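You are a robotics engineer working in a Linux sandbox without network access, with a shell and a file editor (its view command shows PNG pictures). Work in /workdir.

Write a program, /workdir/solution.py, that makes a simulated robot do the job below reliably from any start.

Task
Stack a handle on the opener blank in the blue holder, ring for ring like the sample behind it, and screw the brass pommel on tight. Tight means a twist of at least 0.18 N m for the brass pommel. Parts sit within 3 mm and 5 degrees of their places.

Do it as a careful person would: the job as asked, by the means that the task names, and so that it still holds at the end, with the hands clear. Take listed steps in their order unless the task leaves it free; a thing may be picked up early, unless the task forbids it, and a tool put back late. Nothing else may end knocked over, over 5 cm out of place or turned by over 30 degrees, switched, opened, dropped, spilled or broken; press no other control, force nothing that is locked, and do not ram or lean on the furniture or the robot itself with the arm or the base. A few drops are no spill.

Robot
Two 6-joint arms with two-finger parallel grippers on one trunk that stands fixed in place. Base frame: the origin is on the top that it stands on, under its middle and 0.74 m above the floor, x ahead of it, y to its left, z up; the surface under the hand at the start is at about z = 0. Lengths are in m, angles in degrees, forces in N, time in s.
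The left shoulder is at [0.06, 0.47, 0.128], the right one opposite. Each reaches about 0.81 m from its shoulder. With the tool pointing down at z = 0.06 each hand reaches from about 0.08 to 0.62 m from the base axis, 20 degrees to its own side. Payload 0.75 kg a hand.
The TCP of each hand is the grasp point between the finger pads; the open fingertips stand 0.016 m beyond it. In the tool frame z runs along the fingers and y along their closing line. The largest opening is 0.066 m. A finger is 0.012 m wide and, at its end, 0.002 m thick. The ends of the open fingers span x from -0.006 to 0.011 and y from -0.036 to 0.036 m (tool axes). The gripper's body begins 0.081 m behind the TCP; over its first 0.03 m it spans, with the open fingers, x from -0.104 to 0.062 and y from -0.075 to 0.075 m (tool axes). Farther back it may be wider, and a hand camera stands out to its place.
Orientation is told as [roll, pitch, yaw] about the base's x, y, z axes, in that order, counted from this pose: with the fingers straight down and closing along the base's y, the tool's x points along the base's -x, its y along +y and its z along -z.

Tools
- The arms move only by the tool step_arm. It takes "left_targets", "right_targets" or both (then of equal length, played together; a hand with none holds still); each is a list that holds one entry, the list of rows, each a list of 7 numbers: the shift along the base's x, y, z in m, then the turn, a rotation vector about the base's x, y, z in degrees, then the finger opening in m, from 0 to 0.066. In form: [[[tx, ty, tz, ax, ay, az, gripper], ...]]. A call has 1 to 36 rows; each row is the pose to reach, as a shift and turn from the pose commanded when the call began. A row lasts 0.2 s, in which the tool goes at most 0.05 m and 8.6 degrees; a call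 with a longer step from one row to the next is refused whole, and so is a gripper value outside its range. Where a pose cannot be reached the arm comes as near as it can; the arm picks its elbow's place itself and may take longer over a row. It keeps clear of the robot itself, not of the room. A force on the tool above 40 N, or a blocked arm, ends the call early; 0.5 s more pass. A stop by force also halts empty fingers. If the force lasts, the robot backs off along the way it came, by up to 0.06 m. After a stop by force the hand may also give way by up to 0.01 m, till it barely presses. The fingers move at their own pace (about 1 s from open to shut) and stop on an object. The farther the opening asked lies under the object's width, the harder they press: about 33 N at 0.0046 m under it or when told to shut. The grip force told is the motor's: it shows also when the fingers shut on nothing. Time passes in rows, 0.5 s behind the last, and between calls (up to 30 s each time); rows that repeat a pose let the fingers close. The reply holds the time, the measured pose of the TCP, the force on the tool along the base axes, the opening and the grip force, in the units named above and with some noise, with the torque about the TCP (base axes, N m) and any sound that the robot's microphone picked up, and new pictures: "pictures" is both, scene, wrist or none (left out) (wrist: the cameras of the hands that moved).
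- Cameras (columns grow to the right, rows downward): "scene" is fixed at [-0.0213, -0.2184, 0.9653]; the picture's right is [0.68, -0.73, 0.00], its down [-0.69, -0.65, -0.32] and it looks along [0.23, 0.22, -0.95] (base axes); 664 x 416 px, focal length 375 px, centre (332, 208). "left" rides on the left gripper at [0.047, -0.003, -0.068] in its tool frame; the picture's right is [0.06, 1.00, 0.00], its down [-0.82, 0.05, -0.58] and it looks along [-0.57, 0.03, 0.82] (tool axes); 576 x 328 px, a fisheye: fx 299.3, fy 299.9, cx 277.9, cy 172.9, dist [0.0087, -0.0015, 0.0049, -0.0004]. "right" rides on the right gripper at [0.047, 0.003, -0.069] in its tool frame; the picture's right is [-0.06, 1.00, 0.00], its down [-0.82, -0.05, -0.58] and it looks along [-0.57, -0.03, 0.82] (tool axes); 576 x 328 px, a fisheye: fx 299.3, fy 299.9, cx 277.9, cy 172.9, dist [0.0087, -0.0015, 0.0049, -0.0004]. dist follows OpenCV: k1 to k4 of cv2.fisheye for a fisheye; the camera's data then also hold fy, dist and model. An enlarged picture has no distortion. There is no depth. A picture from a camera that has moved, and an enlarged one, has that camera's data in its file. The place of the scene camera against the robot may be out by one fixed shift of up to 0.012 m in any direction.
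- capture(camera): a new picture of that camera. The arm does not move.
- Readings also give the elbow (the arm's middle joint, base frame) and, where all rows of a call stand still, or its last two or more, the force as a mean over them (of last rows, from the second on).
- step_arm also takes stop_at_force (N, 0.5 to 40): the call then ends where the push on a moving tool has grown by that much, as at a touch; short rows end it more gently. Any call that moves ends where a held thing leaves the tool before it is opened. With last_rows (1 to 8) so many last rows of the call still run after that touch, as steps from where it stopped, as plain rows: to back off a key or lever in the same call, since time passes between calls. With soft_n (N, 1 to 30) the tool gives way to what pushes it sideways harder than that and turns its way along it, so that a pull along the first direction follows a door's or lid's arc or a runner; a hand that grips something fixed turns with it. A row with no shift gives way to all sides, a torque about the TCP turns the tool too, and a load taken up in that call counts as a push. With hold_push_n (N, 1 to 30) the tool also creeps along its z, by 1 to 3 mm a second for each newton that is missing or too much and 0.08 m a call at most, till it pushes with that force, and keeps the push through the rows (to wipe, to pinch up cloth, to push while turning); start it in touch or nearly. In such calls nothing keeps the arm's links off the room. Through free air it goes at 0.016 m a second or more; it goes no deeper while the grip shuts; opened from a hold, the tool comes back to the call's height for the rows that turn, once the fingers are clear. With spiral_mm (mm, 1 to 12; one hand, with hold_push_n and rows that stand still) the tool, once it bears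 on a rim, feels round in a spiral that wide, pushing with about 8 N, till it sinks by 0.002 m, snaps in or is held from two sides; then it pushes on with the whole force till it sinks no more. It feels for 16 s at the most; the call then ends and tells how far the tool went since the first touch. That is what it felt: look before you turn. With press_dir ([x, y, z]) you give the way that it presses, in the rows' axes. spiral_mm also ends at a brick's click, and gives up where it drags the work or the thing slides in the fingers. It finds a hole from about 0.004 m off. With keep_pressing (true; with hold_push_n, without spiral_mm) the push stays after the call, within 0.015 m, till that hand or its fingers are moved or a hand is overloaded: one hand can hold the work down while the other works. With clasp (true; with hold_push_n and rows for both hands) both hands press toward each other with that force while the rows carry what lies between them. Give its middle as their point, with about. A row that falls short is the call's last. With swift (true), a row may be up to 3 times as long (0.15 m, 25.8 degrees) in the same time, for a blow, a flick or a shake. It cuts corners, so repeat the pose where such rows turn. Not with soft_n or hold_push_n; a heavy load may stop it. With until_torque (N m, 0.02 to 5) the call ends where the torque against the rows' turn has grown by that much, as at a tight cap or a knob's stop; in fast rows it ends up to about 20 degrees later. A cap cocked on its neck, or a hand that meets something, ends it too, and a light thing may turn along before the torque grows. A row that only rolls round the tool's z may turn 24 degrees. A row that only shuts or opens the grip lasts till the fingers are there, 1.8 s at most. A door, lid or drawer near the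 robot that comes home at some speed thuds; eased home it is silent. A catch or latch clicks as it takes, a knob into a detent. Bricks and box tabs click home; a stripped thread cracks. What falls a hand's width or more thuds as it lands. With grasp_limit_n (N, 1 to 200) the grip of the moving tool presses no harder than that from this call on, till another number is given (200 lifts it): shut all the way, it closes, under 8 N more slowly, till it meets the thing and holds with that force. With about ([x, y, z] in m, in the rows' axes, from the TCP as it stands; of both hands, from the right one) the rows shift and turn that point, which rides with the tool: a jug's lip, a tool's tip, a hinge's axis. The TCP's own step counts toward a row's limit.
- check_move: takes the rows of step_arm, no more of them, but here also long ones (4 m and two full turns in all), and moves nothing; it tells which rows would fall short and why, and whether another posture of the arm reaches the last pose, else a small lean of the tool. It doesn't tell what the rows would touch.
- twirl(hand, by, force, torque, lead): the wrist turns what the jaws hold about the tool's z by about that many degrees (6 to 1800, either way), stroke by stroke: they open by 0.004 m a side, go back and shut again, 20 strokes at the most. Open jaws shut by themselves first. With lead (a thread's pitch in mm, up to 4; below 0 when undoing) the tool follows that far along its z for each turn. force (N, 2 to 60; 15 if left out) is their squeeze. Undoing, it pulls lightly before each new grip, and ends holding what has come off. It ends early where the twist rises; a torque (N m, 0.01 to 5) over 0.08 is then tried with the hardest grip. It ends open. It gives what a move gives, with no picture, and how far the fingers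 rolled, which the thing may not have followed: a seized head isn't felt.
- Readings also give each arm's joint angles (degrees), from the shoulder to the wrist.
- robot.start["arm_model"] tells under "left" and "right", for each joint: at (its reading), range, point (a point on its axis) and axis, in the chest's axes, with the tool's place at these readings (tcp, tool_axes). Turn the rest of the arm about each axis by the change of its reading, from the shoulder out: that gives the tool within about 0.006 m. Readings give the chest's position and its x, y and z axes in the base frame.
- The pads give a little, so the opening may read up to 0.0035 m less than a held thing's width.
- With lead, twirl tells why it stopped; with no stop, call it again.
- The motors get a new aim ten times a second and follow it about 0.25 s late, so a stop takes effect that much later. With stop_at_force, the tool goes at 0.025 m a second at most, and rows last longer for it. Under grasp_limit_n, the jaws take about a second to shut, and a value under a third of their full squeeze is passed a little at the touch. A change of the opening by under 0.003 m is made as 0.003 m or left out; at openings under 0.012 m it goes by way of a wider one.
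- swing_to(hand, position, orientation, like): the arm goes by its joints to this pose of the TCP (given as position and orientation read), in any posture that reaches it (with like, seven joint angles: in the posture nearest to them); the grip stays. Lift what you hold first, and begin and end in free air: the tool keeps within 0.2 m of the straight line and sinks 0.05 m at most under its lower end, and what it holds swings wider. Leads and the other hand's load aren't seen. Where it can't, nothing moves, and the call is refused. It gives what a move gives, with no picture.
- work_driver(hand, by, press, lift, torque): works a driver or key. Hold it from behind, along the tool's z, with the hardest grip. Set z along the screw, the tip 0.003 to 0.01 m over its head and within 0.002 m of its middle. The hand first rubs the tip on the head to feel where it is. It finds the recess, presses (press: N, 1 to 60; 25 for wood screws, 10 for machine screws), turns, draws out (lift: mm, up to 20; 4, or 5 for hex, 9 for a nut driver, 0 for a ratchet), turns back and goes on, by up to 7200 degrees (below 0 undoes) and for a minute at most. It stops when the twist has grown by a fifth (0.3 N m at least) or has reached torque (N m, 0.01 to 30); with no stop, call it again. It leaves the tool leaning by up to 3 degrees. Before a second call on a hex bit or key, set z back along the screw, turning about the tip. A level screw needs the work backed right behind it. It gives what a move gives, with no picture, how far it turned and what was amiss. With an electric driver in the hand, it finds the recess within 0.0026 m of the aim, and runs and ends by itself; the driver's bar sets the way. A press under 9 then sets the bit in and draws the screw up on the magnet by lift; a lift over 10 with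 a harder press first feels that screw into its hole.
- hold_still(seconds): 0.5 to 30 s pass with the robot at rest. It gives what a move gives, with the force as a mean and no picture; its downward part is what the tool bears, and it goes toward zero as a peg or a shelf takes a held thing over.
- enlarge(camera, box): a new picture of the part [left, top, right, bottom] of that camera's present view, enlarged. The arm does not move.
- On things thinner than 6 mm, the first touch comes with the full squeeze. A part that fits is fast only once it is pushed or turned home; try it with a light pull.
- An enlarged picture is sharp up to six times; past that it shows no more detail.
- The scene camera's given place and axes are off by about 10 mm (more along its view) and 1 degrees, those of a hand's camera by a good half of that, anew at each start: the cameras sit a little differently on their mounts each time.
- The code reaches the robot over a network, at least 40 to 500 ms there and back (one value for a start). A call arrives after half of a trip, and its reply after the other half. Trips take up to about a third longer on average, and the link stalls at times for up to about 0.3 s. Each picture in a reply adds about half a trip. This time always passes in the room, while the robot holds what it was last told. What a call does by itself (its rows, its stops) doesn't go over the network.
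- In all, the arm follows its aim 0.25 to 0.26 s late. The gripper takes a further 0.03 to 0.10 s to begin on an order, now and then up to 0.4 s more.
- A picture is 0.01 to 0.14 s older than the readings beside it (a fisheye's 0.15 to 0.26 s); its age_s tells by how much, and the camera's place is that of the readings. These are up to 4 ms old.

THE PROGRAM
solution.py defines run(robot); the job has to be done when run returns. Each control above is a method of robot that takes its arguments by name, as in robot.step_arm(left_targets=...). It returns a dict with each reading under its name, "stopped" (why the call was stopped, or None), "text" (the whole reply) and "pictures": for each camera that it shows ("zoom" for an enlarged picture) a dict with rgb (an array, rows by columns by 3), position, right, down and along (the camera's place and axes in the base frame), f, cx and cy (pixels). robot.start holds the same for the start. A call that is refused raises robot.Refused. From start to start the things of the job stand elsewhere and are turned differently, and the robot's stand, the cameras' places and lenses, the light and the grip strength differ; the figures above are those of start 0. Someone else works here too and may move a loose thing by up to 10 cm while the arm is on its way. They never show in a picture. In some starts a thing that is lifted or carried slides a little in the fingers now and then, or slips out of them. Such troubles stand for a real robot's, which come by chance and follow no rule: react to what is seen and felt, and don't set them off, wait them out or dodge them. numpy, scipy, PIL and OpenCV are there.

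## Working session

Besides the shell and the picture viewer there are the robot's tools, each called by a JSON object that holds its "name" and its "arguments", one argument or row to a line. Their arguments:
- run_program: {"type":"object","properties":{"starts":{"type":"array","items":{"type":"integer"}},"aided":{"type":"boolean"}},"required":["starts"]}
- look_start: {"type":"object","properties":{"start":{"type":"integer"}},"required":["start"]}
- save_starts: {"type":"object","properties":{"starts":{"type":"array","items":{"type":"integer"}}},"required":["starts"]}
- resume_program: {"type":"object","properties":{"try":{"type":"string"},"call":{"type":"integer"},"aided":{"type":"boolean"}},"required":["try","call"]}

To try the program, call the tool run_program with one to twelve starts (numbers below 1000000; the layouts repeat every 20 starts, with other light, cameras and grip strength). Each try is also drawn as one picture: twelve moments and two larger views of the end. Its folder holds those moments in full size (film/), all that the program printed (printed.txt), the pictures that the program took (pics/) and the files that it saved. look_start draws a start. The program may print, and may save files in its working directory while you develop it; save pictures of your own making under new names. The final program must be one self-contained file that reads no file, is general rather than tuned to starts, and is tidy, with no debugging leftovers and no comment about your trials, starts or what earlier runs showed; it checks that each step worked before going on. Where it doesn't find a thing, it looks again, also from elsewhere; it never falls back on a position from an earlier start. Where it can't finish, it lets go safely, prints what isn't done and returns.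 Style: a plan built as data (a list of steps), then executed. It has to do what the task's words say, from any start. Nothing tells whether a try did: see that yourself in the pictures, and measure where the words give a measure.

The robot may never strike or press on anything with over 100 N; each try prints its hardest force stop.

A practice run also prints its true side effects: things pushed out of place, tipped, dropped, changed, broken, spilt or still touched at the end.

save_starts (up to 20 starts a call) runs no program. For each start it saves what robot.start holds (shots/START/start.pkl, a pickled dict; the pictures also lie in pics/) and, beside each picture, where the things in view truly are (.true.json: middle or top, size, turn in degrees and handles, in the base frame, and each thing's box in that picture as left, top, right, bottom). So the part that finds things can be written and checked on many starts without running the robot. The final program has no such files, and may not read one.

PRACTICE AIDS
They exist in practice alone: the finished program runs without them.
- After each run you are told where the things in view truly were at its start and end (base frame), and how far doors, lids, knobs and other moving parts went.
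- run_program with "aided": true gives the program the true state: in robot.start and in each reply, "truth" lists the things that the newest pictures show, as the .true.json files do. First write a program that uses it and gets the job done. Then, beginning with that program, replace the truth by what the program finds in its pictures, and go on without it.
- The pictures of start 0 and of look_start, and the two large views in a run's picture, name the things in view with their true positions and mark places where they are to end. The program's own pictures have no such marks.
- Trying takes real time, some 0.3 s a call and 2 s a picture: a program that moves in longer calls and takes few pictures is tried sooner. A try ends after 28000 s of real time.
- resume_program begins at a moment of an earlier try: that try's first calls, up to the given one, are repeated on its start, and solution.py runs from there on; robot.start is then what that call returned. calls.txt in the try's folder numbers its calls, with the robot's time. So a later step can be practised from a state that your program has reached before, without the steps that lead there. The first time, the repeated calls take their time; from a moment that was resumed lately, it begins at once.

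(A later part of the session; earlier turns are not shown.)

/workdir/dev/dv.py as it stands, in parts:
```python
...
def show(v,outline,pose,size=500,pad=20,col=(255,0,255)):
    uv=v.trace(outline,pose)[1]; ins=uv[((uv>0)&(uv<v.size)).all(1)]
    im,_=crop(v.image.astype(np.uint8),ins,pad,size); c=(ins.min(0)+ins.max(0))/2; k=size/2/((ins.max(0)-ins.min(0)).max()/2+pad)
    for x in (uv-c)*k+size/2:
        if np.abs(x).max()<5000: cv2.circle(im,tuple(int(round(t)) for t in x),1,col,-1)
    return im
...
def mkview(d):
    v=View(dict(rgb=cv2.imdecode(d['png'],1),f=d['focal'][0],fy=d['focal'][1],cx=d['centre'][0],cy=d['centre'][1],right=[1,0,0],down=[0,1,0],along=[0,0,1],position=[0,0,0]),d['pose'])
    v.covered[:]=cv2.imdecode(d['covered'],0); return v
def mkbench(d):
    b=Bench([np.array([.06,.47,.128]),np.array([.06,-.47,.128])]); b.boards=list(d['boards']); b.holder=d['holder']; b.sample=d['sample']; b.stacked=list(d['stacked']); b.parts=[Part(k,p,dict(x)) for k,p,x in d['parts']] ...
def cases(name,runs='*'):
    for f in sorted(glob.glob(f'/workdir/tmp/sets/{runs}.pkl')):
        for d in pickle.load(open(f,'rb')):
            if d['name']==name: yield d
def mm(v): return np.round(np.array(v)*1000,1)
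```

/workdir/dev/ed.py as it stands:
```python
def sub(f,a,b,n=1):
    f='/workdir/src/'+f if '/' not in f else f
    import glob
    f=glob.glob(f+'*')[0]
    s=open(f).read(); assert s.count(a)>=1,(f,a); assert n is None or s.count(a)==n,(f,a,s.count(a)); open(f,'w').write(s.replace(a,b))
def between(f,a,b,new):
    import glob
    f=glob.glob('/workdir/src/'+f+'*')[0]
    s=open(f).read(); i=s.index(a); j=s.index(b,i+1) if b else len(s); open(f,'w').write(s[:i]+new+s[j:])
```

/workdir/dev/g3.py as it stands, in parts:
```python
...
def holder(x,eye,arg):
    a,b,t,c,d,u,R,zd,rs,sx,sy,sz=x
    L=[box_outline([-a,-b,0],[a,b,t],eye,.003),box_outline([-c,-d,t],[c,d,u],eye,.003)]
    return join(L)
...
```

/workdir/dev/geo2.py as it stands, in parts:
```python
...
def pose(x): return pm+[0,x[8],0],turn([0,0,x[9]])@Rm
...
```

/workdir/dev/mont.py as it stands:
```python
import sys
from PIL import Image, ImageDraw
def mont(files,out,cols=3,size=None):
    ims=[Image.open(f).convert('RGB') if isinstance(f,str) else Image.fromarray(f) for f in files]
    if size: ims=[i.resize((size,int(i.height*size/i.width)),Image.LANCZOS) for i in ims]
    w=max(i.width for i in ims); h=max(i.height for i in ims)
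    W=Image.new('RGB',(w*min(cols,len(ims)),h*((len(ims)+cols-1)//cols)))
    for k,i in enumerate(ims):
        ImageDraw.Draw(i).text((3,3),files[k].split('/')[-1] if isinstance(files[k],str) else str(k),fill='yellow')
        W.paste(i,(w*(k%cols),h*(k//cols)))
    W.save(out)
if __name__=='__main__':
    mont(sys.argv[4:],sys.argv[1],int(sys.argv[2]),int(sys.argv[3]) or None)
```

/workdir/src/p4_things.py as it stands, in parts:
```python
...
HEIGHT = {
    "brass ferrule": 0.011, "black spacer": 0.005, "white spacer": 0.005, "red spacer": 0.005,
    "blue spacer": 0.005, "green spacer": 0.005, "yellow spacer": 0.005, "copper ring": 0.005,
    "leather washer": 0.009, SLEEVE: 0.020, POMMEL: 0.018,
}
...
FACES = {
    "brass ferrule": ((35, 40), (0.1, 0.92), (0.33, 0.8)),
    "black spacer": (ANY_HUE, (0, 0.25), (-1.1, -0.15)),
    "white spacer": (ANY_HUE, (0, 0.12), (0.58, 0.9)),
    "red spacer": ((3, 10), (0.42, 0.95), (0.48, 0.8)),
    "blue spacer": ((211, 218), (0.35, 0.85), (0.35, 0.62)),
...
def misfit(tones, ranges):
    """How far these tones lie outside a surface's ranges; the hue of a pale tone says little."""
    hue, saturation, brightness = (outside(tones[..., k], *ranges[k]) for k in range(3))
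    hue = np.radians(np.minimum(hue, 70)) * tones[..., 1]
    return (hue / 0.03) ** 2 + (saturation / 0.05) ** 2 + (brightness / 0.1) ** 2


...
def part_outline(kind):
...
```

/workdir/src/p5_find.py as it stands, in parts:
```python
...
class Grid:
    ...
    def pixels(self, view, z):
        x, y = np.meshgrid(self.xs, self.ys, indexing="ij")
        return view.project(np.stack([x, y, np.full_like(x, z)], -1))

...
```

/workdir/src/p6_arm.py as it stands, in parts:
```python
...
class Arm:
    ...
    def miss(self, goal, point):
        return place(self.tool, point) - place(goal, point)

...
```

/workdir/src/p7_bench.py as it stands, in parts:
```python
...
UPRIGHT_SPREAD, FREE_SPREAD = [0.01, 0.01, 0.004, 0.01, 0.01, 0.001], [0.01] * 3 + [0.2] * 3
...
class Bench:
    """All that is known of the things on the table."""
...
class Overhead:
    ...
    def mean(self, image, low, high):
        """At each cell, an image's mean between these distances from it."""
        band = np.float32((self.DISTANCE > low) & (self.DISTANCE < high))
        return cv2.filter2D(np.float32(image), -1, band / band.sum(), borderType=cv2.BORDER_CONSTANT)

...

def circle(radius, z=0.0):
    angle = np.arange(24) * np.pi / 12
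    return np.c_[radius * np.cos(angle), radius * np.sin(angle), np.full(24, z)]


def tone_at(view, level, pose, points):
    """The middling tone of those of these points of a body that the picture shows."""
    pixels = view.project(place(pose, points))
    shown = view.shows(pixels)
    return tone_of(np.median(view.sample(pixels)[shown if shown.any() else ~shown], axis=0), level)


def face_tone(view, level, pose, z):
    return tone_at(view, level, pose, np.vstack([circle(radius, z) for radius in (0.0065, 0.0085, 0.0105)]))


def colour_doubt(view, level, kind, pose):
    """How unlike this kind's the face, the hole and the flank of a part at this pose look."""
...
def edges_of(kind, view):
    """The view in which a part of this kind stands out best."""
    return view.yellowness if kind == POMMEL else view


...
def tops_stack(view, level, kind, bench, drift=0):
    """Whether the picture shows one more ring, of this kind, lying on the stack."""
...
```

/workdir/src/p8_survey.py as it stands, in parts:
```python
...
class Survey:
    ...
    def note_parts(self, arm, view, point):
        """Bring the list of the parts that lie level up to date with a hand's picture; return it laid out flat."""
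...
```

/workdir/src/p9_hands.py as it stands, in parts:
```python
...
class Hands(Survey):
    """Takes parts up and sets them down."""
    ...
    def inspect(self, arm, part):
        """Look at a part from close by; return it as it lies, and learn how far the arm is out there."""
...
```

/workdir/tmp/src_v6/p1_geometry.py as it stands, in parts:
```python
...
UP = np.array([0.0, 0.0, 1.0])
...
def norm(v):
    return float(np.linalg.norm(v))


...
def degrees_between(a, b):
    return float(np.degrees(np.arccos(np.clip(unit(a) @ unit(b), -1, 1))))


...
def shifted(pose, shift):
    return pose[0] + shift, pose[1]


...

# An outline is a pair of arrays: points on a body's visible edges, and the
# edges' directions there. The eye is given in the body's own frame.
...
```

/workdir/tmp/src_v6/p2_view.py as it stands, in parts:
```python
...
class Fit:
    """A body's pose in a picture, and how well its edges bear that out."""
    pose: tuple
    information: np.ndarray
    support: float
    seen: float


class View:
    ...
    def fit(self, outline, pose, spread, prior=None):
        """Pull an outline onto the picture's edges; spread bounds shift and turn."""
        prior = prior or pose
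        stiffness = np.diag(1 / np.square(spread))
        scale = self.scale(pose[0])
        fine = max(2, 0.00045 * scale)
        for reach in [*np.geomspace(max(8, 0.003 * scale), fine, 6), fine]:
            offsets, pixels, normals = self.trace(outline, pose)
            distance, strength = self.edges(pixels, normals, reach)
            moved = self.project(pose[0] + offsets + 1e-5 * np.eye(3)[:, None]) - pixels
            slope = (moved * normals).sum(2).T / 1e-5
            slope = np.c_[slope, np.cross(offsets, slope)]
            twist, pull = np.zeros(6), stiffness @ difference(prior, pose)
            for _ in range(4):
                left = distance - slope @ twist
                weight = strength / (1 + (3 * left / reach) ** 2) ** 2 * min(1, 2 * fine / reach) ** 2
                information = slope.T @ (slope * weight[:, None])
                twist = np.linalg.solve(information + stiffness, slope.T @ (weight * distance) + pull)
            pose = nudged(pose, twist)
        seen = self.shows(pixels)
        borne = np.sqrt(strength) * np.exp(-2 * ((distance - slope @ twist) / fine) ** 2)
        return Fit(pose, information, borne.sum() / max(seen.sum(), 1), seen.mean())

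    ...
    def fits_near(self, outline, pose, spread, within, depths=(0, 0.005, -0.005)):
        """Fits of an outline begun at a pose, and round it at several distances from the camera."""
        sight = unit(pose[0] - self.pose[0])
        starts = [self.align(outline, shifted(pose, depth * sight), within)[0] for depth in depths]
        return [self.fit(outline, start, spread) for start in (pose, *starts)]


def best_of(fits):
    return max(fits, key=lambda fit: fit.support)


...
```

```bash
cd /workdir/dev; export OMP_NUM_THREADS=1; cat > pt.py <<'E'
"""pt.py inspect|tops|note|load|tip|pommel [glob]: perception under further camera variation"""
from dv import *
import collections
class A: pass
rng=np.random.default_rng(3)
def perturb(v,level):
    w=copy(v); w._grain={}; w.covered=v.covered.copy(); w.__dict__.pop('yellowness',None)
    g=np.exp(rng.normal(0,.025,3)+rng.normal(0,.08)); s=rng.uniform(.9,1.1); gam=rng.uniform(.94,1.06)
    def T(im):
        im=im/255*g; m=im.mean(-1,keepdims=True); return np.float32(255*np.clip(m+(im-m)*s,0,1)**gam)
    w.image=cv2.GaussianBlur(T(v.image),(0,0),rng.uniform(.3,1.5))
    tb=(np.exp(level)-4)*np.array([.82,1,.79]); w.what='g %s s %.2f gam %.2f'%(g.round(2),s,gam)
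    return w,float(np.log(T(tb).max()+4))
what=sys.argv[1]; sel=sys.argv[2] if sys.argv[2:] else '0[23][0689]*'; n=0; bad=collections.Counter(); ims=[]
for d in cases(what,sel):
    v0=mkview(d['view']); v,level=perturb(v0,d['level']); n+=1; tag=(d['run'][9:],d['i'],d.get('kind'),v.what)
    if what=='inspect':
        if d['out'] is None: continue
        b=mkbench(d['bench']); H=Hands.__new__(Hands); H.bench=b; H.last_seen={}; H.failed_grasps=[]
        part=min(b.parts,key=lambda p:norm(p.pose[0]-d['pose'][0]))
        a=A(); a.level=level; a.drift=d['drift']; a.look=lambda *x:v
        try: r=H.inspect(a,part); out=shifted(r.pose,a.drift)
        except Setback: out=None
        o=d['out']
        if out is None or norm(out[0]-o[0])>.002 or degrees_between(out[1][:,2],o[1][:,2])>6:
            f=lambda x:None if x is None else '%s t%.0f'%(mm(x[0]),degrees_between(x[1][:,2],UP))
            print(len(ims),*tag,'old',f(o),'new',f(out)); bad[d['kind']]+=1; ims.append(show(v,part_outline(d['kind']),out or o,250,40))
    if what=='tops':
        b=Bench([]); b.holder=d['holder']; b.stacked=d['stacked']; dr=d['top']-b.holder[0]-b.stack_top*UP
        r,r0=(tops_stack(x,l,d['kind'],b,dr) for x,l in((v,level),(v0,d['level'])))
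        if bool(r)!=bool(r0): print(*tag,d['stacked'][-1:],d['side'],'old',r0,'new',r); bad[d['kind']]+=1
    if what=='note':
        R=[]
        for x,l in((v0,d['level']),(v,level)):
            b=mkbench(d['bench']); b.parts=[]; H=Hands.__new__(Hands); H.bench=b; a=A(); a.level=l; H.note_parts(a,x,d['point']); R.append(b.parts)
        ch=[]
        for p in R[0]:
            q=[q for q in R[1] if norm(q.pose[0]-p.pose[0])<.01]
            if not q or q[0].kind!=p.kind: ch.append((p.kind,q and q[0].kind))
        ch+=[(None,q.kind) for q in R[1] if not any(norm(q.pose[0]-p.pose[0])<.01 for p in R[0])]
        if ch: print(*tag,len(R[0]),ch); bad.update(map(str,ch))
print(what,n,bad)
if ims: mont(ims[:36],'/workdir/tmp/m.png',6)
E
(python pt.py inspect > ../tmp/o1.txt 2>&1 & (python pt.py tops; python pt.py note '0[23][068]*') > ../tmp/o2.txt 2>&1; wait); cut -c1-200 ../tmp/o1.txt | tail -40; cut -c1-250 ../tmp/o2.txt | tail -50
```

```text
3 27 268 brass pommel g [0.92 0.98 0.93] s 0.92 gam 1.04 old [138.6  -6.3   4.5] t24 new [137.8  -0.7  15.1] t0
4 27 270 brass pommel g [1.03 1.08 1.07] s 0.94 gam 1.04 old [143.7  -4.3   2.3] t36 new [138.1  -0.5  15.1] t0
5 27 276 brass pommel g [1.07 1.06 1.06] s 1.00 gam 0.95 old [139.    2.4  14.9] t62 new [137.9  -0.9  15.4] t0
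6 27 278 brass pommel g [0.89 0.88 0.86] s 0.96 gam 0.98 old [139.4  -3.9  10.6] t16 new [137.6  -0.4  14.8] t0
7 27 280 brass pommel g [0.94 0.92 0.92] s 1.04 gam 0.99 old [141.4  -3.    6.6] t28 new [137.7  -0.1  15.4] t0
8 27 282 brass pommel g [1.   1.03 1.08] s 1.00 gam 1.01 old [139.2  -3.9  10.8] t11 new [137.9  -0.7  14.8] t0
9 27 286 brass pommel g [1.06 1.11 1.01] s 0.94 gam 0.95 old [138.6  -5.9   5.5] t23 new [138.3  -0.9  14.9] t0
10 27 298 brass pommel g [0.92 0.92 0.94] s 1.02 gam 1.05 old [137.7  -0.5  15.5] t0 new [137.7  -1.6  13.5] t0
11 34 145 maple sleeve g [0.99 0.98 0.95] s 0.98 gam 0.99 old [162.1 152.7  29. ] t43 new None
12 34 149 maple sleeve g [1.07 1.1  1.09] s 0.95 gam 1.03 old [179.9 149.3  13.4] t90 new None
13 34 154 maple sleeve g [1.1  1.16 1.14] s 1.00 gam 0.98 old [ 149.2 -102.    10. ] t87 new None
14 34 156 maple sleeve g [1.07 1.03 1.02] s 0.94 gam 1.00 old [282.7 -66.4  26.8] t86 new None
15 34 302 brass pommel g [1.03 0.95 0.92] s 1.03 gam 1.04 old [ 237.  -138.6   23.9] t19 new [ 237.4 -137.9   21.9] t25
16 34 304 brass pommel g [0.9  0.9  0.95] s 0.99 gam 0.96 old [ 237.2 -138.7   24. ] t19 new [ 237.5 -138.1   22.1] t24
17 34 316 brass pommel g [0.94 0.94 0.94] s 0.94 gam 0.94 old [122.5  -0.7  10.8] t0 new [120.4   1.8  15.9] t0
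18 32 63 black spacer g [0.89 0.84 0.87] s 0.94 gam 1.06 old [363.4 131.8   5.2] t0 new None
19 32 242 copper ring g [0.95 0.98 0.91] s 1.00 gam 1.00 old [306.  -59.7   0.6] t47 new [299.7 -75.4  18.5] t47
20 32 264 copper ring g [1.08 1.08 1.07] s 0.92 gam 1.05 old [249.1 -15.1   2.2] t0 new None
21 32 322 leather washer g [1.06 1.07 1.06] s 0.91 gam 0.98 old [350.5 -91.   21.1] t0 new None
22 32 386 white spacer g [1.07 1.04 1.04] s 0.91 gam 1.05 old [256.7 -81.6  22.4] t43 new [251.9 -78.1  15.6] t42
23 32 506 brass pommel g [0.97 0.98 0.97] s 1.07 gam 1.04 old [233.6 -31.8   7.8] t36 new [230.6 -27.4  12.2] t180
24 32 528 brass pommel g [1.05 1.05 1.12] s 0.93 gam 0.99 old [231.  -27.4  16.9] t0 new [228.5 -27.6  16.4] t180
25 32 539 brass pommel g [0.94 0.92 0.9 ] s 0.97 gam 0.95 old [230.1 -27.   15.7] t0 new [233.1 -26.4  16.9] t180
26 32 569 brass pommel g [1.09 1.18 1.19] s 0.97 gam 1.03 old [200.2  99.1  16.9] t0 new [199.1 101.4  17.6] t180
27 32 571 brass pommel g [1.11 1.1  1.06] s 1.06 gam 1.06 old [199.4  97.5  13.6] t0 new [200.2 101.2  16.9] t180
28 32 597 brass pommel g [0.94 0.94 0.94] s 0.98 gam 0.95 old [201.9  92.3  16.7] t0 new [201.3  93.5  13.6] t180
29 33 283 white spacer g [0.99 1.   0.97] s 0.96 gam 0.94 old [143.4 180.5  25.6] t88 new [142.4 181.4  22.2] t88
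30 33 286 white spacer g [1.08 1.03 0.98] s 1.05 gam 1.01 old [137.2 192.8  27.8] t69 new [139.8 188.2  21.2] t69
31 33 292 white spacer g [0.94 0.96 0.98] s 1.04 gam 1.01 old [149.  191.3  38.9] t68 new [149.8 189.   35.1] t68
32 33 303 white spacer g [0.89 0.92 0.87] s 0.99 gam 0.98 old [138.4 184.2  22. ] t89 new [143.7 180.8  25. ] t89
33 33 321 white spacer g [1.06 1.01 0.98] s 0.90 gam 0.95 old [ 64.5 228.5  37.5] t85 new [ 65.2 228.3  34.7] t85
34 33 382 white spacer g [0.99 1.02 0.98] s 0.99 gam 0.97 old [ 83.  257.7  33.1] t76 new [ 71.4 243.5  23.9] t76
35 33 520 white spacer g [1. 1. 1.] s 1.01 gam 1.00 old [123.8 194.9  25.8] t90 new None
36 33 532 white spacer g [1.06 1.07 1.16] s 1.04 gam 1.02 old [127.2 191.9  23.4] t90 new None
37 33 577 white spacer g [1.04 1.06 1.05] s 1.08 gam 0.98 old [148.6 183.1  24. ] t71 new None
38 33 594 white spacer g [1.03 1.05 1.04] s 1.10 gam 0.98 old [ 82.3 259.9  26.2] t77 new [ 80.9 259.1  22.9] t77
39 50 287 brass pommel g [0.87 0.86 0.86] s 0.94 gam 0.98 old [ 81.2 324.4   9.7] t30 new [ 81.4 325.4  12.5] t18
40 50 289 brass pommel g [1.08 1.04 1.  ] s 0.97 gam 0.96 old [ 81.6 325.9   9.9] t27 new [ 82.2 326.5  13.7] t26
41 50 291 brass pommel g [1.09 1.04 1.06] s 0.97 gam 1.00 old [ 81.1 326.7  11.2] t22 new [ 81.  326.3  13.2] t23
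inspect 419 Counter({'brass pommel': 23, 'white spacer': 11, 'maple sleeve': 4, 'copper ring': 2, 'black spacer': 1, 'leather washer': 1})
34 123 leather washer g [0.89 0.92 0.9 ] s 0.96 gam 0.97 ['leather washer'] False old True new False
32 191 leather washer g [0.81 0.81 0.8 ] s 1.04 gam 1.04 ['leather washer'] False old True new False
33 165 white spacer g [0.92 0.96 0.89] s 1.03 gam 1.05 ['copper ring'] False old False new True
51 239 leather washer g [0.98 0.98 0.95] s 1.09 gam 1.01 ['leather washer'] False old True new False
tops 199 Counter({'leather washer': 3, 'white spacer': 1})
20 7 None g [1.01 0.9  0.97] s 0.92 gam 0.99 8 [('brass ferrule', []), (None, 'copper ring')]
20 14 None g [0.96 0.97 0.99] s 1.04 gam 0.98 9 [(None, 'blue spacer')]
24 266 None g [0.95 1.01 0.97] s 1.00 gam 1.04 3 [('yellow spacer', []), ('blue spacer', [])]
24 271 None g [0.98 1.   1.01] s 1.01 gam 0.96 2 [('yellow spacer', [])]
27 10 None g [1.01 1.01 0.92] s 1.08 gam 1.01 9 [('maple sleeve', []), (None, 'brass pommel')]
27 17 None g [1.07 1.01 1.03] s 1.02 gam 1.01 8 [(None, 'blue spacer')]
34 6 None g [0.99 1.03 0.98] s 0.93 gam 0.99 7 [('red spacer', []), ('green spacer', []), (None, 'red spacer')]
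34 142 None g [0.89 0.88 0.87] s 1.04 gam 0.95 4 [('black spacer', []), ('copper ring', []), ('black spacer', []), (None, 'copper ring')]
22 19 None g [0.99 1.   1.01] s 1.07 gam 1.06 8 [(None, 'brass pommel')]
26 6 None g [0.83 0.86 0.84] s 0.91 gam 0.99 8 [('leather washer', []), ('green spacer', [])]
26 10 None g [0.84 0.88 0.86] s 1.09 gam 0.95 8 [('leather washer', []), (None, 'leather washer')]
33 170 None g [1.06 1.11 1.01] s 0.94 gam 0.95 2 [(None, 'black spacer')]
33 190 None g [0.92 0.92 0.94] s 1.02 gam 1.05 3 [('leather washer', []), ('black spacer', [])]
33 239 None g [1.07 1.1  1.09] s 0.95 gam 1.03 3 [('leather washer', []), (None, 'leather washer')]
33 421 None g [0.92 0.95 0.91] s 0.96 gam 0.95 3 [('maple sleeve', []), (None, 'white spacer')]
33 438 None g [0.99 1.01 0.94] s 0.95 gam 0.96 3 [('maple sleeve', []), ('black spacer', []), (None, 'white spacer'), (None, 'black spacer')]
33 489 None g [0.93 0.94 0.93] s 0.92 gam 1.05 5 [('copper ring', 'white spacer')]
33 505 None g [1.01 1.03 1.06] s 0.99 gam 0.97 3 [('black spacer', []), ('maple sleeve', []), (None, 'white spacer'), (None, 'black spacer')]
33 566 None g [0.93 0.95 0.97] s 1.01 gam 1.01 3 [('maple sleeve', []), (None, 'white spacer')]
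35 5 None g [0.9  0.88 0.91] s 1.07 gam 1.06 9 [('copper ring', 'white spacer'), ('maple sleeve', []), (None, 'white spacer')]
35 9 None g [0.95 0.98 0.94] s 0.95 gam 1.05 8 [('brass pommel', 'brass ferrule')]
51 21 None g [1.09 1.06 1.08] s 0.95 gam 1.02 8 [('brass ferrule', 'brass pommel')]
note 132 Counter({"('maple sleeve', [])": 6, "('black spacer', [])": 5, "(None, 'white spacer')": 5, "('leather washer', [])": 4, "(None, 'black spacer')": 3, "(None, 'copper ring')": 2, "(None, 'blue spacer')": 2, "('yellow spacer', [])": 2, "(None,
```

```bash
cd /workdir/dev; export OMP_NUM_THREADS=1; cat > d9.py <<'E'
from dv import *
import collections
S=collections.defaultdict(list); ims=[]
for d in cases('tops'):
    v=mkview(d['view']); b=Bench([]); b.holder=d['holder']; b.stacked=d['stacked']; kind=d['kind']
    middle=d['top']+HEIGHT[kind]/2*UP
    fit = best_of(v.fits_near(part_outline(kind), (middle, np.eye(3)), UPRIGHT_SPREAD, 0.008)); miss=fit.pose[0]-middle
    face=face_tone(v,d['level'],fit.pose,HEIGHT[kind]/2); mf=min(misfit(face+[0,0,s],FACES[kind]) for s in(0,.25,.5))
    S[kind,tuple(b.stacked[-1:]),bool(d['side'])].append((fit.support,miss[2]*1000,norm(miss[:2])*1000,mf))
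    if fit.support<.7 or mf>15 or abs(miss[2])>.003 or not d['out']:
        print(len(ims),d['run'],d['i'],kind,b.stacked[-1:],'side',d['side'],'out',d['out'],'sup %.2f'%fit.support,mm(miss),'face',face.round(2),'%.0f'%mf); ims.append(show(v,part_outline(kind),fit.pose,280,60))
for k,x in S.items(): x=np.array(x); print(k,len(x),'sup',x[:,0].min().round(2),np.median(x[:,0]).round(2),'dz',x[:,1].min().round(1),x[:,1].max().round(1),'face',x[:,3].max().round())
mont(ims,'/workdir/tmp/m.png',6)
E
python d9.py; python tr.py 030_start33 130 200 1 | grep -v -e settle -e tip | cut -c1-170
```

```text
0 026_start34 184 maple sleeve ['copper ring'] side False out True sup 0.80 [ 0.9 -0.1 -0.9] face [31.93  0.61  0.13] 18
1 029_start29 185 maple sleeve ['copper ring'] side True out False sup 0.40 [ 0.5 -1.8 -1.1] face [149.69   0.21   0.1 ] 74
2 029_start29 187 maple sleeve ['copper ring'] side True out True sup 0.55 [-4.  -7.6  2.1] face [50.23  0.14  0.13] 3
3 029_start29 206 copper ring ['maple sleeve'] side False out True sup 0.47 [-9.  -2.1  1.9] face [37.47  0.18  0.63] 2
4 029_start29 224 leather washer ['copper ring'] side False out False sup 0.48 [14.4 -1.9  3.5] face [124.95   0.11  -0.34] 81
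5 029_start29 226 leather washer ['copper ring'] side True out False sup 0.30 [ 8.2  7.2 -2.9] face [148.07   0.2    0.02] 103
6 029_start29 228 leather washer ['copper ring'] side True out False sup 0.54 [-6.2 -7.5 -8.4] face [23.5   0.46  0.  ] 1
7 029_start29 230 leather washer ['copper ring'] side True out False sup 0.56 [-10.5  -6.3   4.8] face [38.25  0.14  0.61] 63
8 029_start29 248 leather washer ['copper ring'] side True out False sup 0.31 [ -6.7  -8.  -12.8] face [142.15   0.16   0.14] 89
9 029_start29 250 leather washer ['copper ring'] side True out False sup 0.53 [-3.2 -7.8 -1. ] face [200.71   0.1   -0.98] 95
10 029_start29 252 leather washer ['copper ring'] side True out False sup 0.56 [-7.6  3.9  8.8] face [37.71  0.14  0.61] 62
11 029_start29 284 leather washer ['copper ring'] side False out False sup 0.82 [  1.1   0.1 -11.7] face [26.12  0.44 -0.36] 2
12 029_start29 286 leather washer ['copper ring'] side True out False sup 0.82 [-0.5  1.1 -8.3] face [20.86  0.47  0.03] 0
13 029_start29 288 leather washer ['copper ring'] side True out False sup 0.82 [ 1.8  0.8 -9.7] face [23.74  0.59 -0.04] 0
14 029_start29 290 leather washer ['copper ring'] side True out False sup 0.84 [ 2.4  2.1 -8.2] face [18.53  0.35  0.21] 10
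15 029_start31 46 brass ferrule [] side True out False sup 0.64 [  2.5   3.6 -13.1] face [32.19  0.15  0.23] 0
16 029_start31 48 brass ferrule [] side True out False sup 0.63 [  0.1   5.1 -14.4] face [31.33  0.1   0.42] 0
17 029_start31 50 brass ferrule [] side True out False sup 0.64 [  7.3   2.1 -15.8] face [31.31  0.19  0.25] 0
18 029_start32 53 black spacer ['brass ferrule'] side True out False sup 0.72 [-0.8  1.9 -1.8] face [38.54  0.59  0.62] 106
19 029_start32 55 black spacer ['brass ferrule'] side True out False sup 0.74 [-0.   0.7 -2.4] face [38.61  0.77  0.42] 143
20 029_start32 57 black spacer ['brass ferrule'] side True out False sup 0.73 [ 0.8  3.4 -0.2] face [36.75  0.17  0.81] 92
21 029_start32 293 leather washer ['copper ring'] side True out False sup 0.69 [-0.3  0.4 -6.9] face [23.12  0.63  0.6 ] 9
22 029_start32 295 leather washer ['copper ring'] side True out False sup 0.70 [ 0.7  0.1 -6.4] face [24.64  0.77  0.46] 3
23 029_start32 297 leather washer ['copper ring'] side True out False sup 0.67 [ 0.5  0.3 -6.6] face [20.61  0.21  0.85] 65
24 029_start32 377 white spacer ['leather washer'] side True out False sup 0.67 [ 1.1 -0.4 -3.7] face [24.26  0.57  0.15] 82
25 029_start32 379 white spacer ['leather washer'] side True out False sup 0.66 [ 3.8 -0.5 -3.8] face [24.07  0.67  0.19] 119
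26 029_start32 381 white spacer ['leather washer'] side True out False sup 0.69 [ 1.4  1.3 -2.3] face [22.11  0.43  0.25] 38
27 029_start32 432 blue spacer ['white spacer'] side True out False sup 0.84 [-1.5  3.9 -1.4] face [39.96  0.06  0.69] 40
28 029_start32 434 blue spacer ['white spacer'] side True out False sup 0.85 [-0.2  1.2 -1.8] face [41.3   0.06  0.84] 44
29 029_start32 436 blue spacer ['white spacer'] side True out False sup 0.84 [ 1.7  5.5 -0.6] face [42.06  0.05  0.77] 42
30 030_start33 165 white spacer ['copper ring'] side False out False sup 0.85 [-0.3  0.7 -1.1] face [34.92  0.05  0.41] 0
31 030_start33 168 white spacer ['copper ring'] side True out True sup 0.80 [-0.9  3.2  3.8] face [197.52   0.02   0.57] 0
32 030_start51 239 leather washer ['leather washer'] side False out True sup 0.69 [ 0.3 -0.1 -1.5] face [23.87  0.63 -0.64] 0
33 030_start51 295 black spacer ['blue spacer'] side False out True sup 0.68 [-1.1  0.6  0.1] face [22.82  0.2  -1.15] 0
('brass ferrule', (), False) 13 sup 0.84 0.86 dz -1.0 -0.0 face 0.0
('black spacer', ('brass ferrule',), False) 13 sup 0.75 0.81 dz -1.2 0.6 face 2.0
('red spacer', ('black spacer',), False) 13 sup 0.82 0.85 dz -0.9 0.2 face 1.0
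('white spacer', ('red spacer',), False) 13 sup 0.82 0.86 dz -0.9 0.1 face 0.0
('leather washer', ('white spacer',), False) 13 sup 0.79 0.83 dz -1.1 0.1 face 0.0
('leather washer', ('leather washer',), False) 24 sup 0.69 0.78 dz -2.1 -0.2 face 1.0
('copper ring', ('leather washer',), False) 13 sup 0.86 0.87 dz -1.7 -0.4 face 2.0
('maple sleeve', ('copper ring',), False) 11 sup 0.8 0.87 dz -1.6 -0.4 face 18.0
('copper ring', ('maple sleeve',), False) 12 sup 0.47 0.87 dz -1.2 1.9 face 2.0
('leather washer', ('copper ring',), False) 13 sup 0.48 0.79 dz -11.7 3.5 face 81.0
('white spacer', ('leather washer',), False) 11 sup 0.83 0.87 dz -1.3 -0.7 face 0.0
('blue spacer', ('white spacer',), False) 11 sup 0.85 0.88 dz -2.6 -0.4 face 0.0
('black spacer', ('blue spacer',), False) 11 sup 0.68 0.82 dz -2.1 0.1 face 0.0
('maple sleeve', ('copper ring',), True) 2 sup 0.4 0.48 dz -1.1 2.1 face 74.0
('leather washer', ('copper ring',), True) 12 sup 0.3 0.62 dz -12.8 8.8 face 103.0
('brass ferrule', (), True) 3 sup 0.63 0.64 dz -15.8 -13.1 face 0.0
('black spacer', ('brass ferrule',), True) 3 sup 0.72 0.73 dz -2.4 -0.2 face 143.0
('white spacer', ('leather washer',), True) 3 sup 0.66 0.67 dz -3.8 -2.3 face 119.0
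('blue spacer', ('white spacer',), True) 3 sup 0.84 0.84 dz -1.8 -0.6 face 44.0
('white spacer', ('copper ring',), False) 1 sup 0.85 0.85 dz -1.1 -1.1 face 0.0
('white spacer', ('copper ring',), True) 1 sup 0.8 0.8 dz 3.8 3.8 face 0.0
[130 t199] PICK r copper ring [242.  -73.8  19.5] cost 0.00 tilt 20 mid [ 4.  0. 12.] tilts [20, 26, 32, 38, 45, 54, 63]
[132 t202] inspect r copper ring [242.  -73.8  19.5] tilt 0 drift [-1.5 -1.6 -0.1]
[134 t205] inspect r copper ring [242.  -73.8  19.5] tilt 0 drift [-1.  -1.5  0.1]
[140 t214] load [ 4.2  0.2 11.7] [-0.34 -0.02 -0.94] was [ 4.4 -0.  11.8] [-0.35 -0.   -0.94]
[143 t218] load [ 4.3  0.1 11.7] [-0.34 -0.02 -0.94] was [ 4.2  0.2 11.7] [-0.34 -0.02 -0.94]
[147 t224] PICK r white spacer [ 240.5 -190.2   19.5] cost 0.00 tilt 20 mid [ 4. -0. 12.] tilts [20, 26, 32, 38, 45, 54, 63]
[149 t226] inspect r white spacer [ 240.5 -190.2   19.5] tilt 0 drift [-1.7 -1.8 -0.5]
[151 t229] inspect r white spacer [ 240.5 -190.2   19.5] tilt 0 drift [-1.5 -1.9 -0.6]
[157 t239] load [ 3.7  0.1 11. ] [-0.33 -0.01 -0.94] was [ 3.8  0.  10.9] [-0.34 -0.   -0.94]
[161 t243] load [ 3.7  0.2 10.9] [-0.33 -0.01 -0.94] was [ 3.7  0.1 11. ] [-0.33 -0.01 -0.94]
[165 t249] !! stack ring 8 (white spacer): the white spacer doesn't show on the stack
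[168 t257] SEARCH ('white spacer',) {'thorough': True}
[170 t260] CLOSER [152.7 183.9  19. ] white spacer
[172 t263] CLOSER [ 163.8 -107.4   19. ] white spacer
[175 t270] CLOSER [182.8 160.2  10. ] white spacer
[180 t280] CLOSER [256.4 -99.5  19. ] white spacer
[183 t288] CLOSER [126.7 199.3  19. ] white spacer
[186 t295] CLOSER [346.5 -31.2  10. ] white spacer
[190 t304] CLOSER [171.2 -54.3  19. ] white spacer
[194 t315] CLOSER [229.6 -56.3  19. ] white spacer
[196 t317] CLOSER [198.7 150.2  10. ] white spacer
End 201 enlarge
```

View /workdir/tmp/m.png

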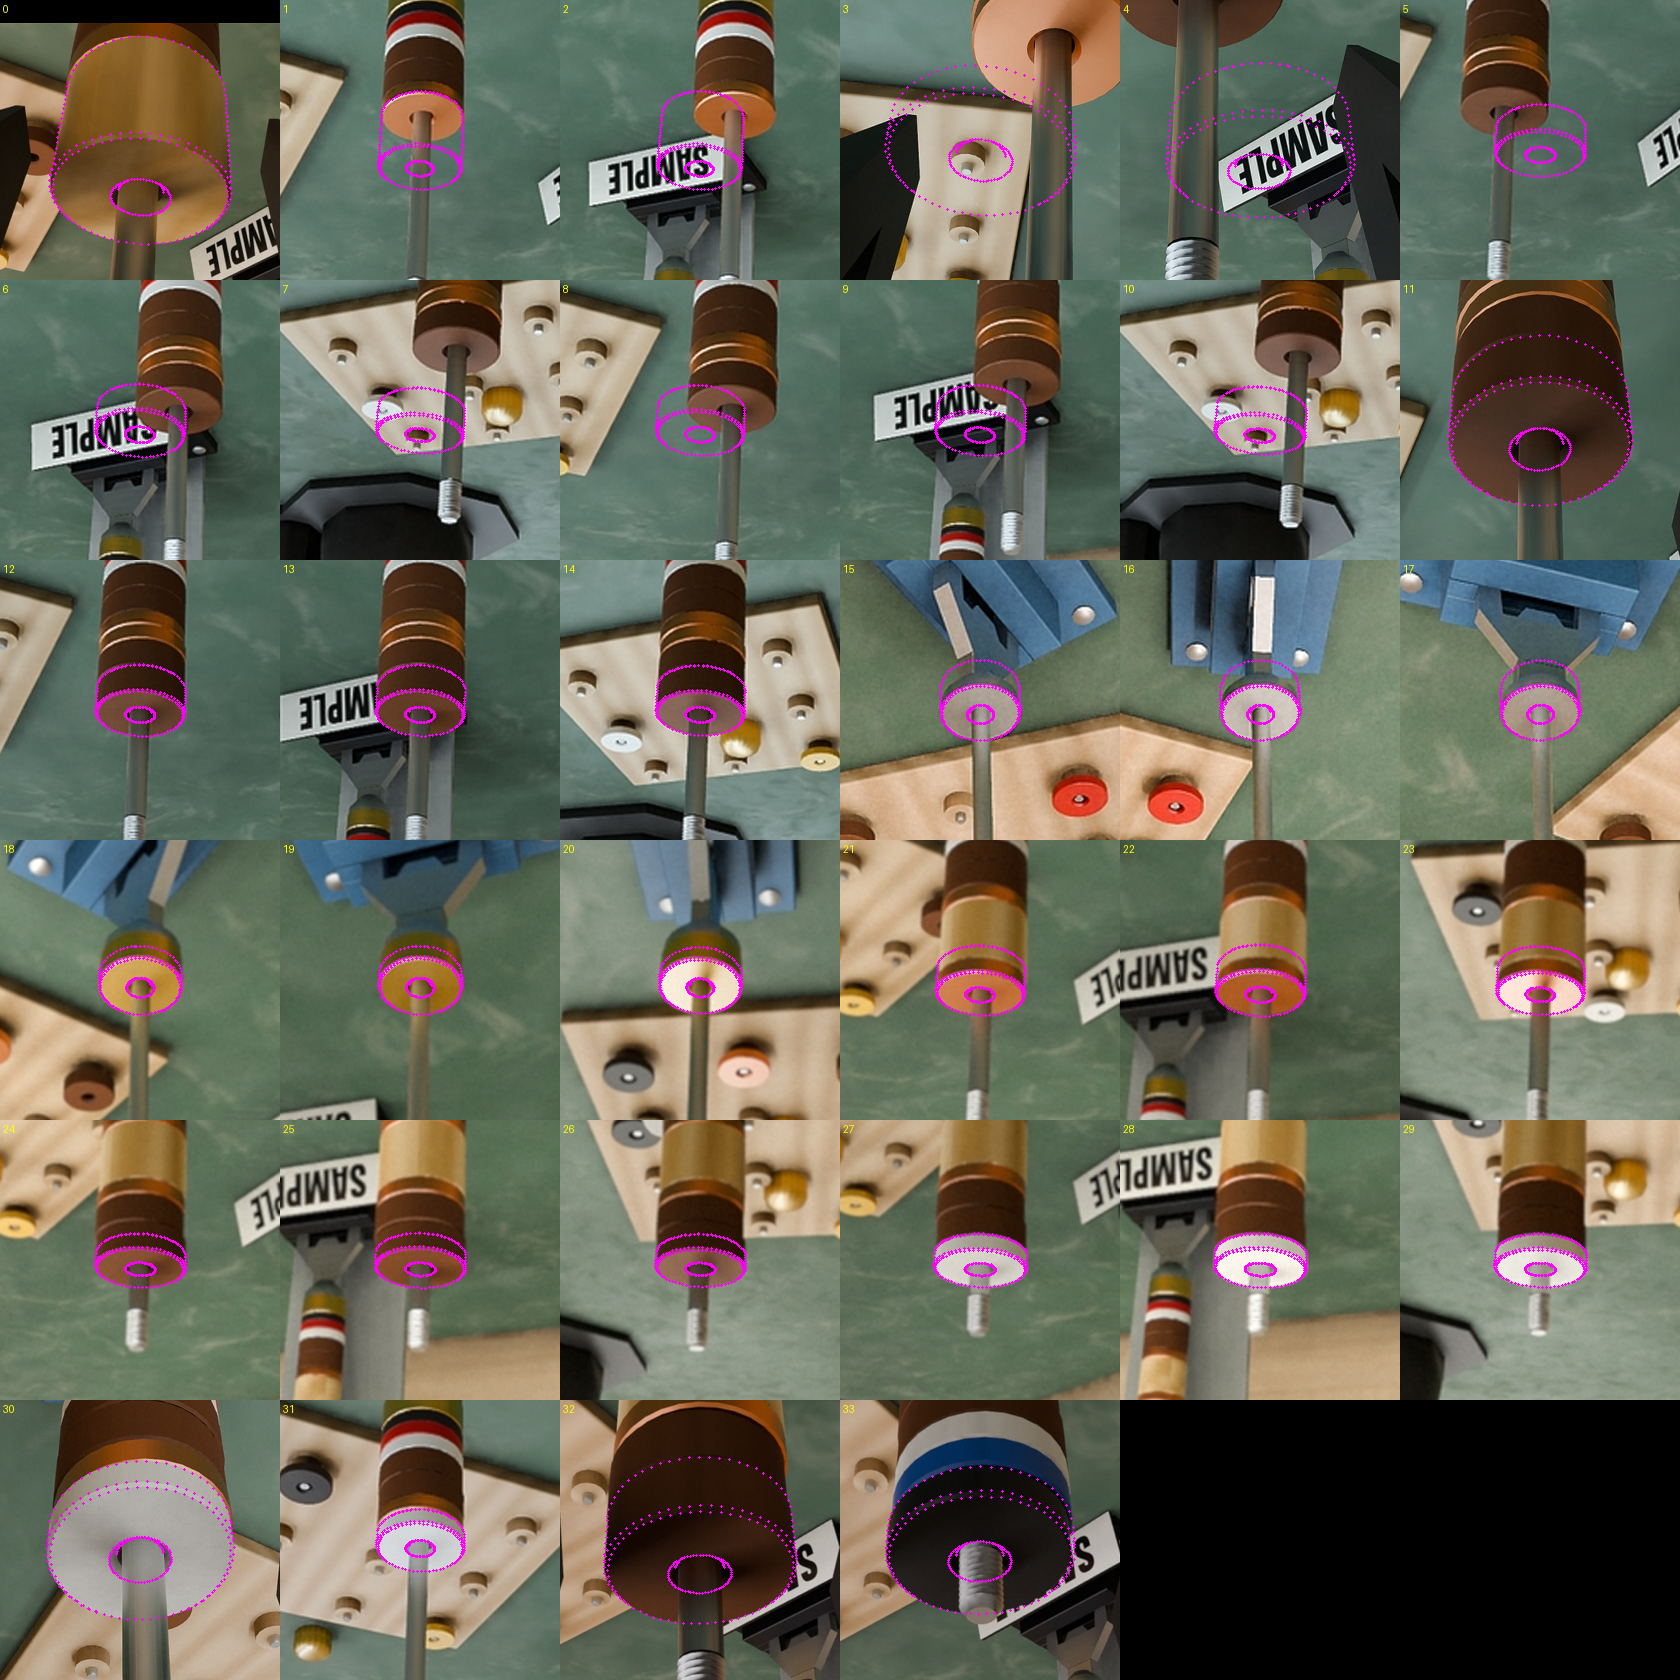

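```bash
cd /workdir/dev; export OMP_NUM_THREADS=1; cat > d10.py <<'E'
from dv import *
ims=[]
for d in cases('inspect','030_start33'):
    if d['i']>170 and d['out'] is not None:
        v=mkview(d['view']); f=v.fit(part_outline(d['kind']),d['out'],FREE_SPREAD)
        print(len(ims),d['i'],mm(d['out'][0]),'sup %.2f'%f.support,'col %.1f'%colour_doubt(v,d['level'],d['kind'],f.pose)); ims.append(show(v,part_outline(d['kind']),d['out'],280,90))
mont(ims[:12],'/workdir/tmp/m.png',6)
E
python d10.py
```

```text
0 283 [143.4 180.5  25.6] sup 0.63 col 0.6
1 286 [137.2 192.8  27.8] sup 0.62 col 0.3
2 289 [134.1 187.2  29. ] sup 0.59 col 0.3
3 292 [149.  191.3  38.9] sup 0.43 col 0.2
4 303 [138.4 184.2  22. ] sup 0.48 col 0.5
5 321 [ 64.5 228.5  37.5] sup 0.73 col 1.0
6 382 [ 83.  257.7  33.1] sup 0.53 col 0.2
7 520 [123.8 194.9  25.8] sup 0.18 col 0.4
8 532 [127.2 191.9  23.4] sup 0.63 col 0.2
9 577 [148.6 183.1  24. ] sup 0.23 col 0.4
10 594 [ 82.3 259.9  26.2] sup 0.28 col 0.4
```

View /workdir/tmp/m.png

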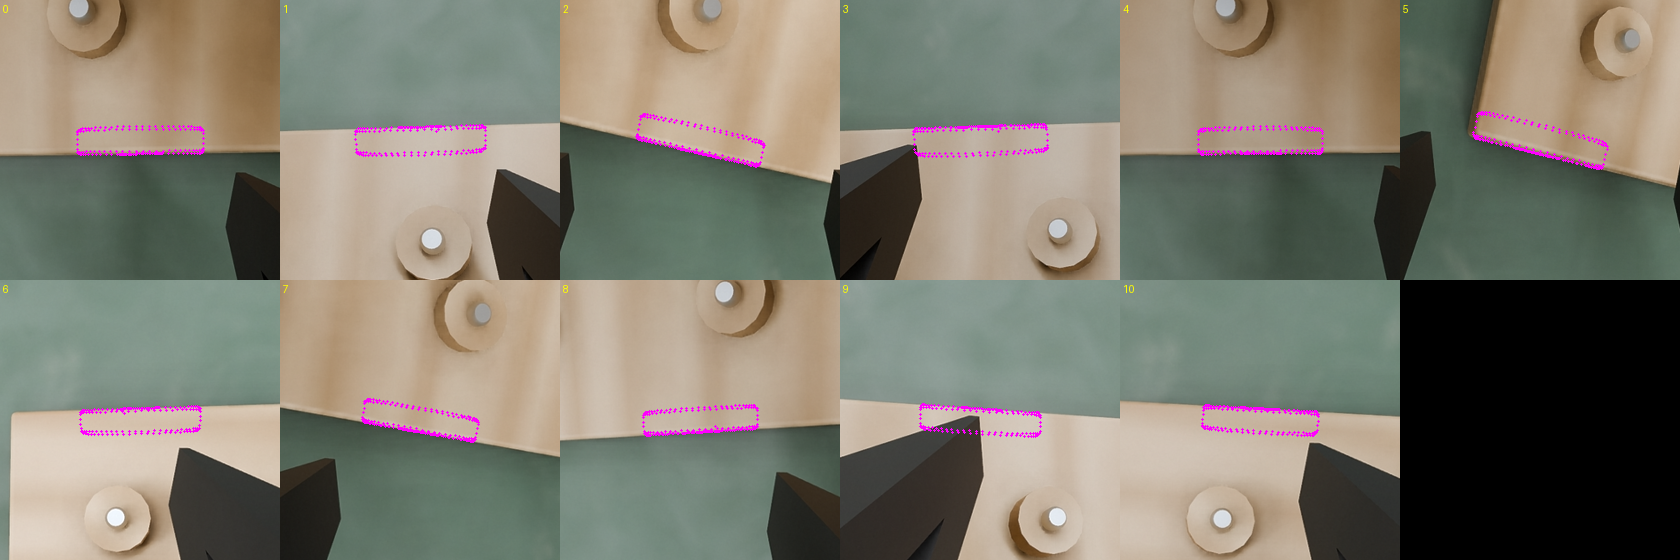

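```bash
cd /workdir/dev; export OMP_NUM_THREADS=1; cat > e.py <<'E'
from ed import *
sub('p2','''    support: float
    seen: float
''','''    support: float
    weaker_half: float
    seen: float
''')
sub('p2','''        return Fit(pose, information, borne.sum() / max(seen.sum(), 1), seen.mean())''','''        halves = (pixels - pixels.mean(0)) @ circle(1)[:, :2].T > 0
        weaker_half = ((borne @ halves + 1) / (np.float32(seen) @ halves + 1)).min()
        return Fit(pose, information, borne.sum() / max(seen.sum(), 1), weaker_half, seen.mean())''')
between('p7','def circle(','def tone_at','')
sub('p1','''# An outline is a pair''','''def circle(radius, z=0.0):
    angle = np.arange(24) * np.pi / 12
    return np.c_[radius * np.cos(angle), radius * np.sin(angle), np.full(24, z)]


# An outline is a pair''')
E
python e.py; cat > d10.py <<'E'
from dv import *
import collections
S=collections.defaultdict(list)
for d in cases('inspect'):
    if d['out'] is not None:
        tilt=degrees_between(d['out'][1][:,2],UP); v=mkview(d['view']); f=edges_of(d['kind'],v).fit(part_outline(d['kind']),d['out'],FREE_SPREAD)
        if tilt>10: print(d['run'],d['i'],d['kind'],'t%.0f'%tilt,'sup %.2f half %.2f'%(f.support,f.weaker_half))
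        else: S[d['kind']].append(f.weaker_half)
for k,x in S.items(): print(k,np.sort(x)[:5].round(2))
E
python d10.py
```

```text
026_start20 267 brass pommel t15 sup 0.77 half 0.71
026_start20 269 brass pommel t23 sup 0.73 half 0.63
026_start27 268 brass pommel t24 sup 0.63 half 0.43
026_start27 270 brass pommel t36 sup 0.60 half 0.42
026_start27 276 brass pommel t62 sup 0.63 half 0.49
026_start27 278 brass pommel t16 sup 0.73 half 0.62
026_start27 280 brass pommel t28 sup 0.64 half 0.39
026_start27 282 brass pommel t11 sup 0.75 half 0.60
026_start27 286 brass pommel t23 sup 0.67 half 0.51
026_start34 145 maple sleeve t43 sup 0.57 half 0.26
026_start34 149 maple sleeve t90 sup 0.46 half 0.24
026_start34 154 maple sleeve t87 sup 0.53 half 0.33
026_start34 156 maple sleeve t86 sup 0.46 half 0.14
026_start34 302 brass pommel t19 sup 0.85 half 0.81
026_start34 304 brass pommel t19 sup 0.81 half 0.76
028_start26 301 brass pommel t19 sup 0.81 half 0.75
028_start26 303 brass pommel t25 sup 0.71 half 0.59
029_start29 61 black spacer t21 sup 0.80 half 0.76
029_start32 242 copper ring t47 sup 0.43 half 0.39
029_start32 332 leather washer t22 sup 0.85 half 0.81
029_start32 334 leather washer t22 sup 0.86 half 0.80
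029_start32 336 leather washer t22 sup 0.85 half 0.84
029_start32 386 white spacer t43 sup 0.49 half 0.47
029_start32 388 white spacer t34 sup 0.87 half 0.84
029_start32 390 white spacer t34 sup 0.87 half 0.86
029_start32 419 blue spacer t35 sup 0.81 half 0.74
029_start32 421 blue spacer t31 sup 0.88 half 0.86
029_start32 423 blue spacer t31 sup 0.83 half 0.77
029_start32 506 brass pommel t36 sup 0.75 half 0.62
030_start33 283 white spacer t88 sup 0.63 half 0.09
030_start33 286 white spacer t69 sup 0.62 half 0.04
030_start33 289 white spacer t89 sup 0.59 half 0.06
030_start33 292 white spacer t68 sup 0.43 half 0.05
030_start33 303 white spacer t89 sup 0.48 half 0.06
030_start33 321 white spacer t85 sup 0.73 half 0.15
030_start33 382 white spacer t76 sup 0.53 half 0.20
030_start33 520 white spacer t90 sup 0.18 half 0.02
030_start33 532 white spacer t90 sup 0.63 half 0.04
030_start33 577 white spacer t71 sup 0.23 half 0.03
030_start33 594 white spacer t77 sup 0.28 half 0.18
030_start50 287 brass pommel t30 sup 0.73 half 0.67
030_start50 289 brass pommel t27 sup 0.80 half 0.74
030_start50 291 brass pommel t22 sup 0.78 half 0.65
brass ferrule [0.83 0.83 0.85 0.86 0.86]
black spacer [0.7  0.73 0.73 0.76 0.76]
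red spacer [0.76 0.79 0.82 0.83 0.83]
white spacer [0.75 0.76 0.76 0.77 0.77]
leather washer [0.71 0.75 0.75 0.76 0.77]
copper ring [0.8  0.82 0.82 0.83 0.84]
maple sleeve [0.79 0.8  0.8  0.81 0.81]
blue spacer [0.81 0.83 0.83 0.83 0.84]
brass pommel [0.48 0.53 0.55 0.56 0.57]
```

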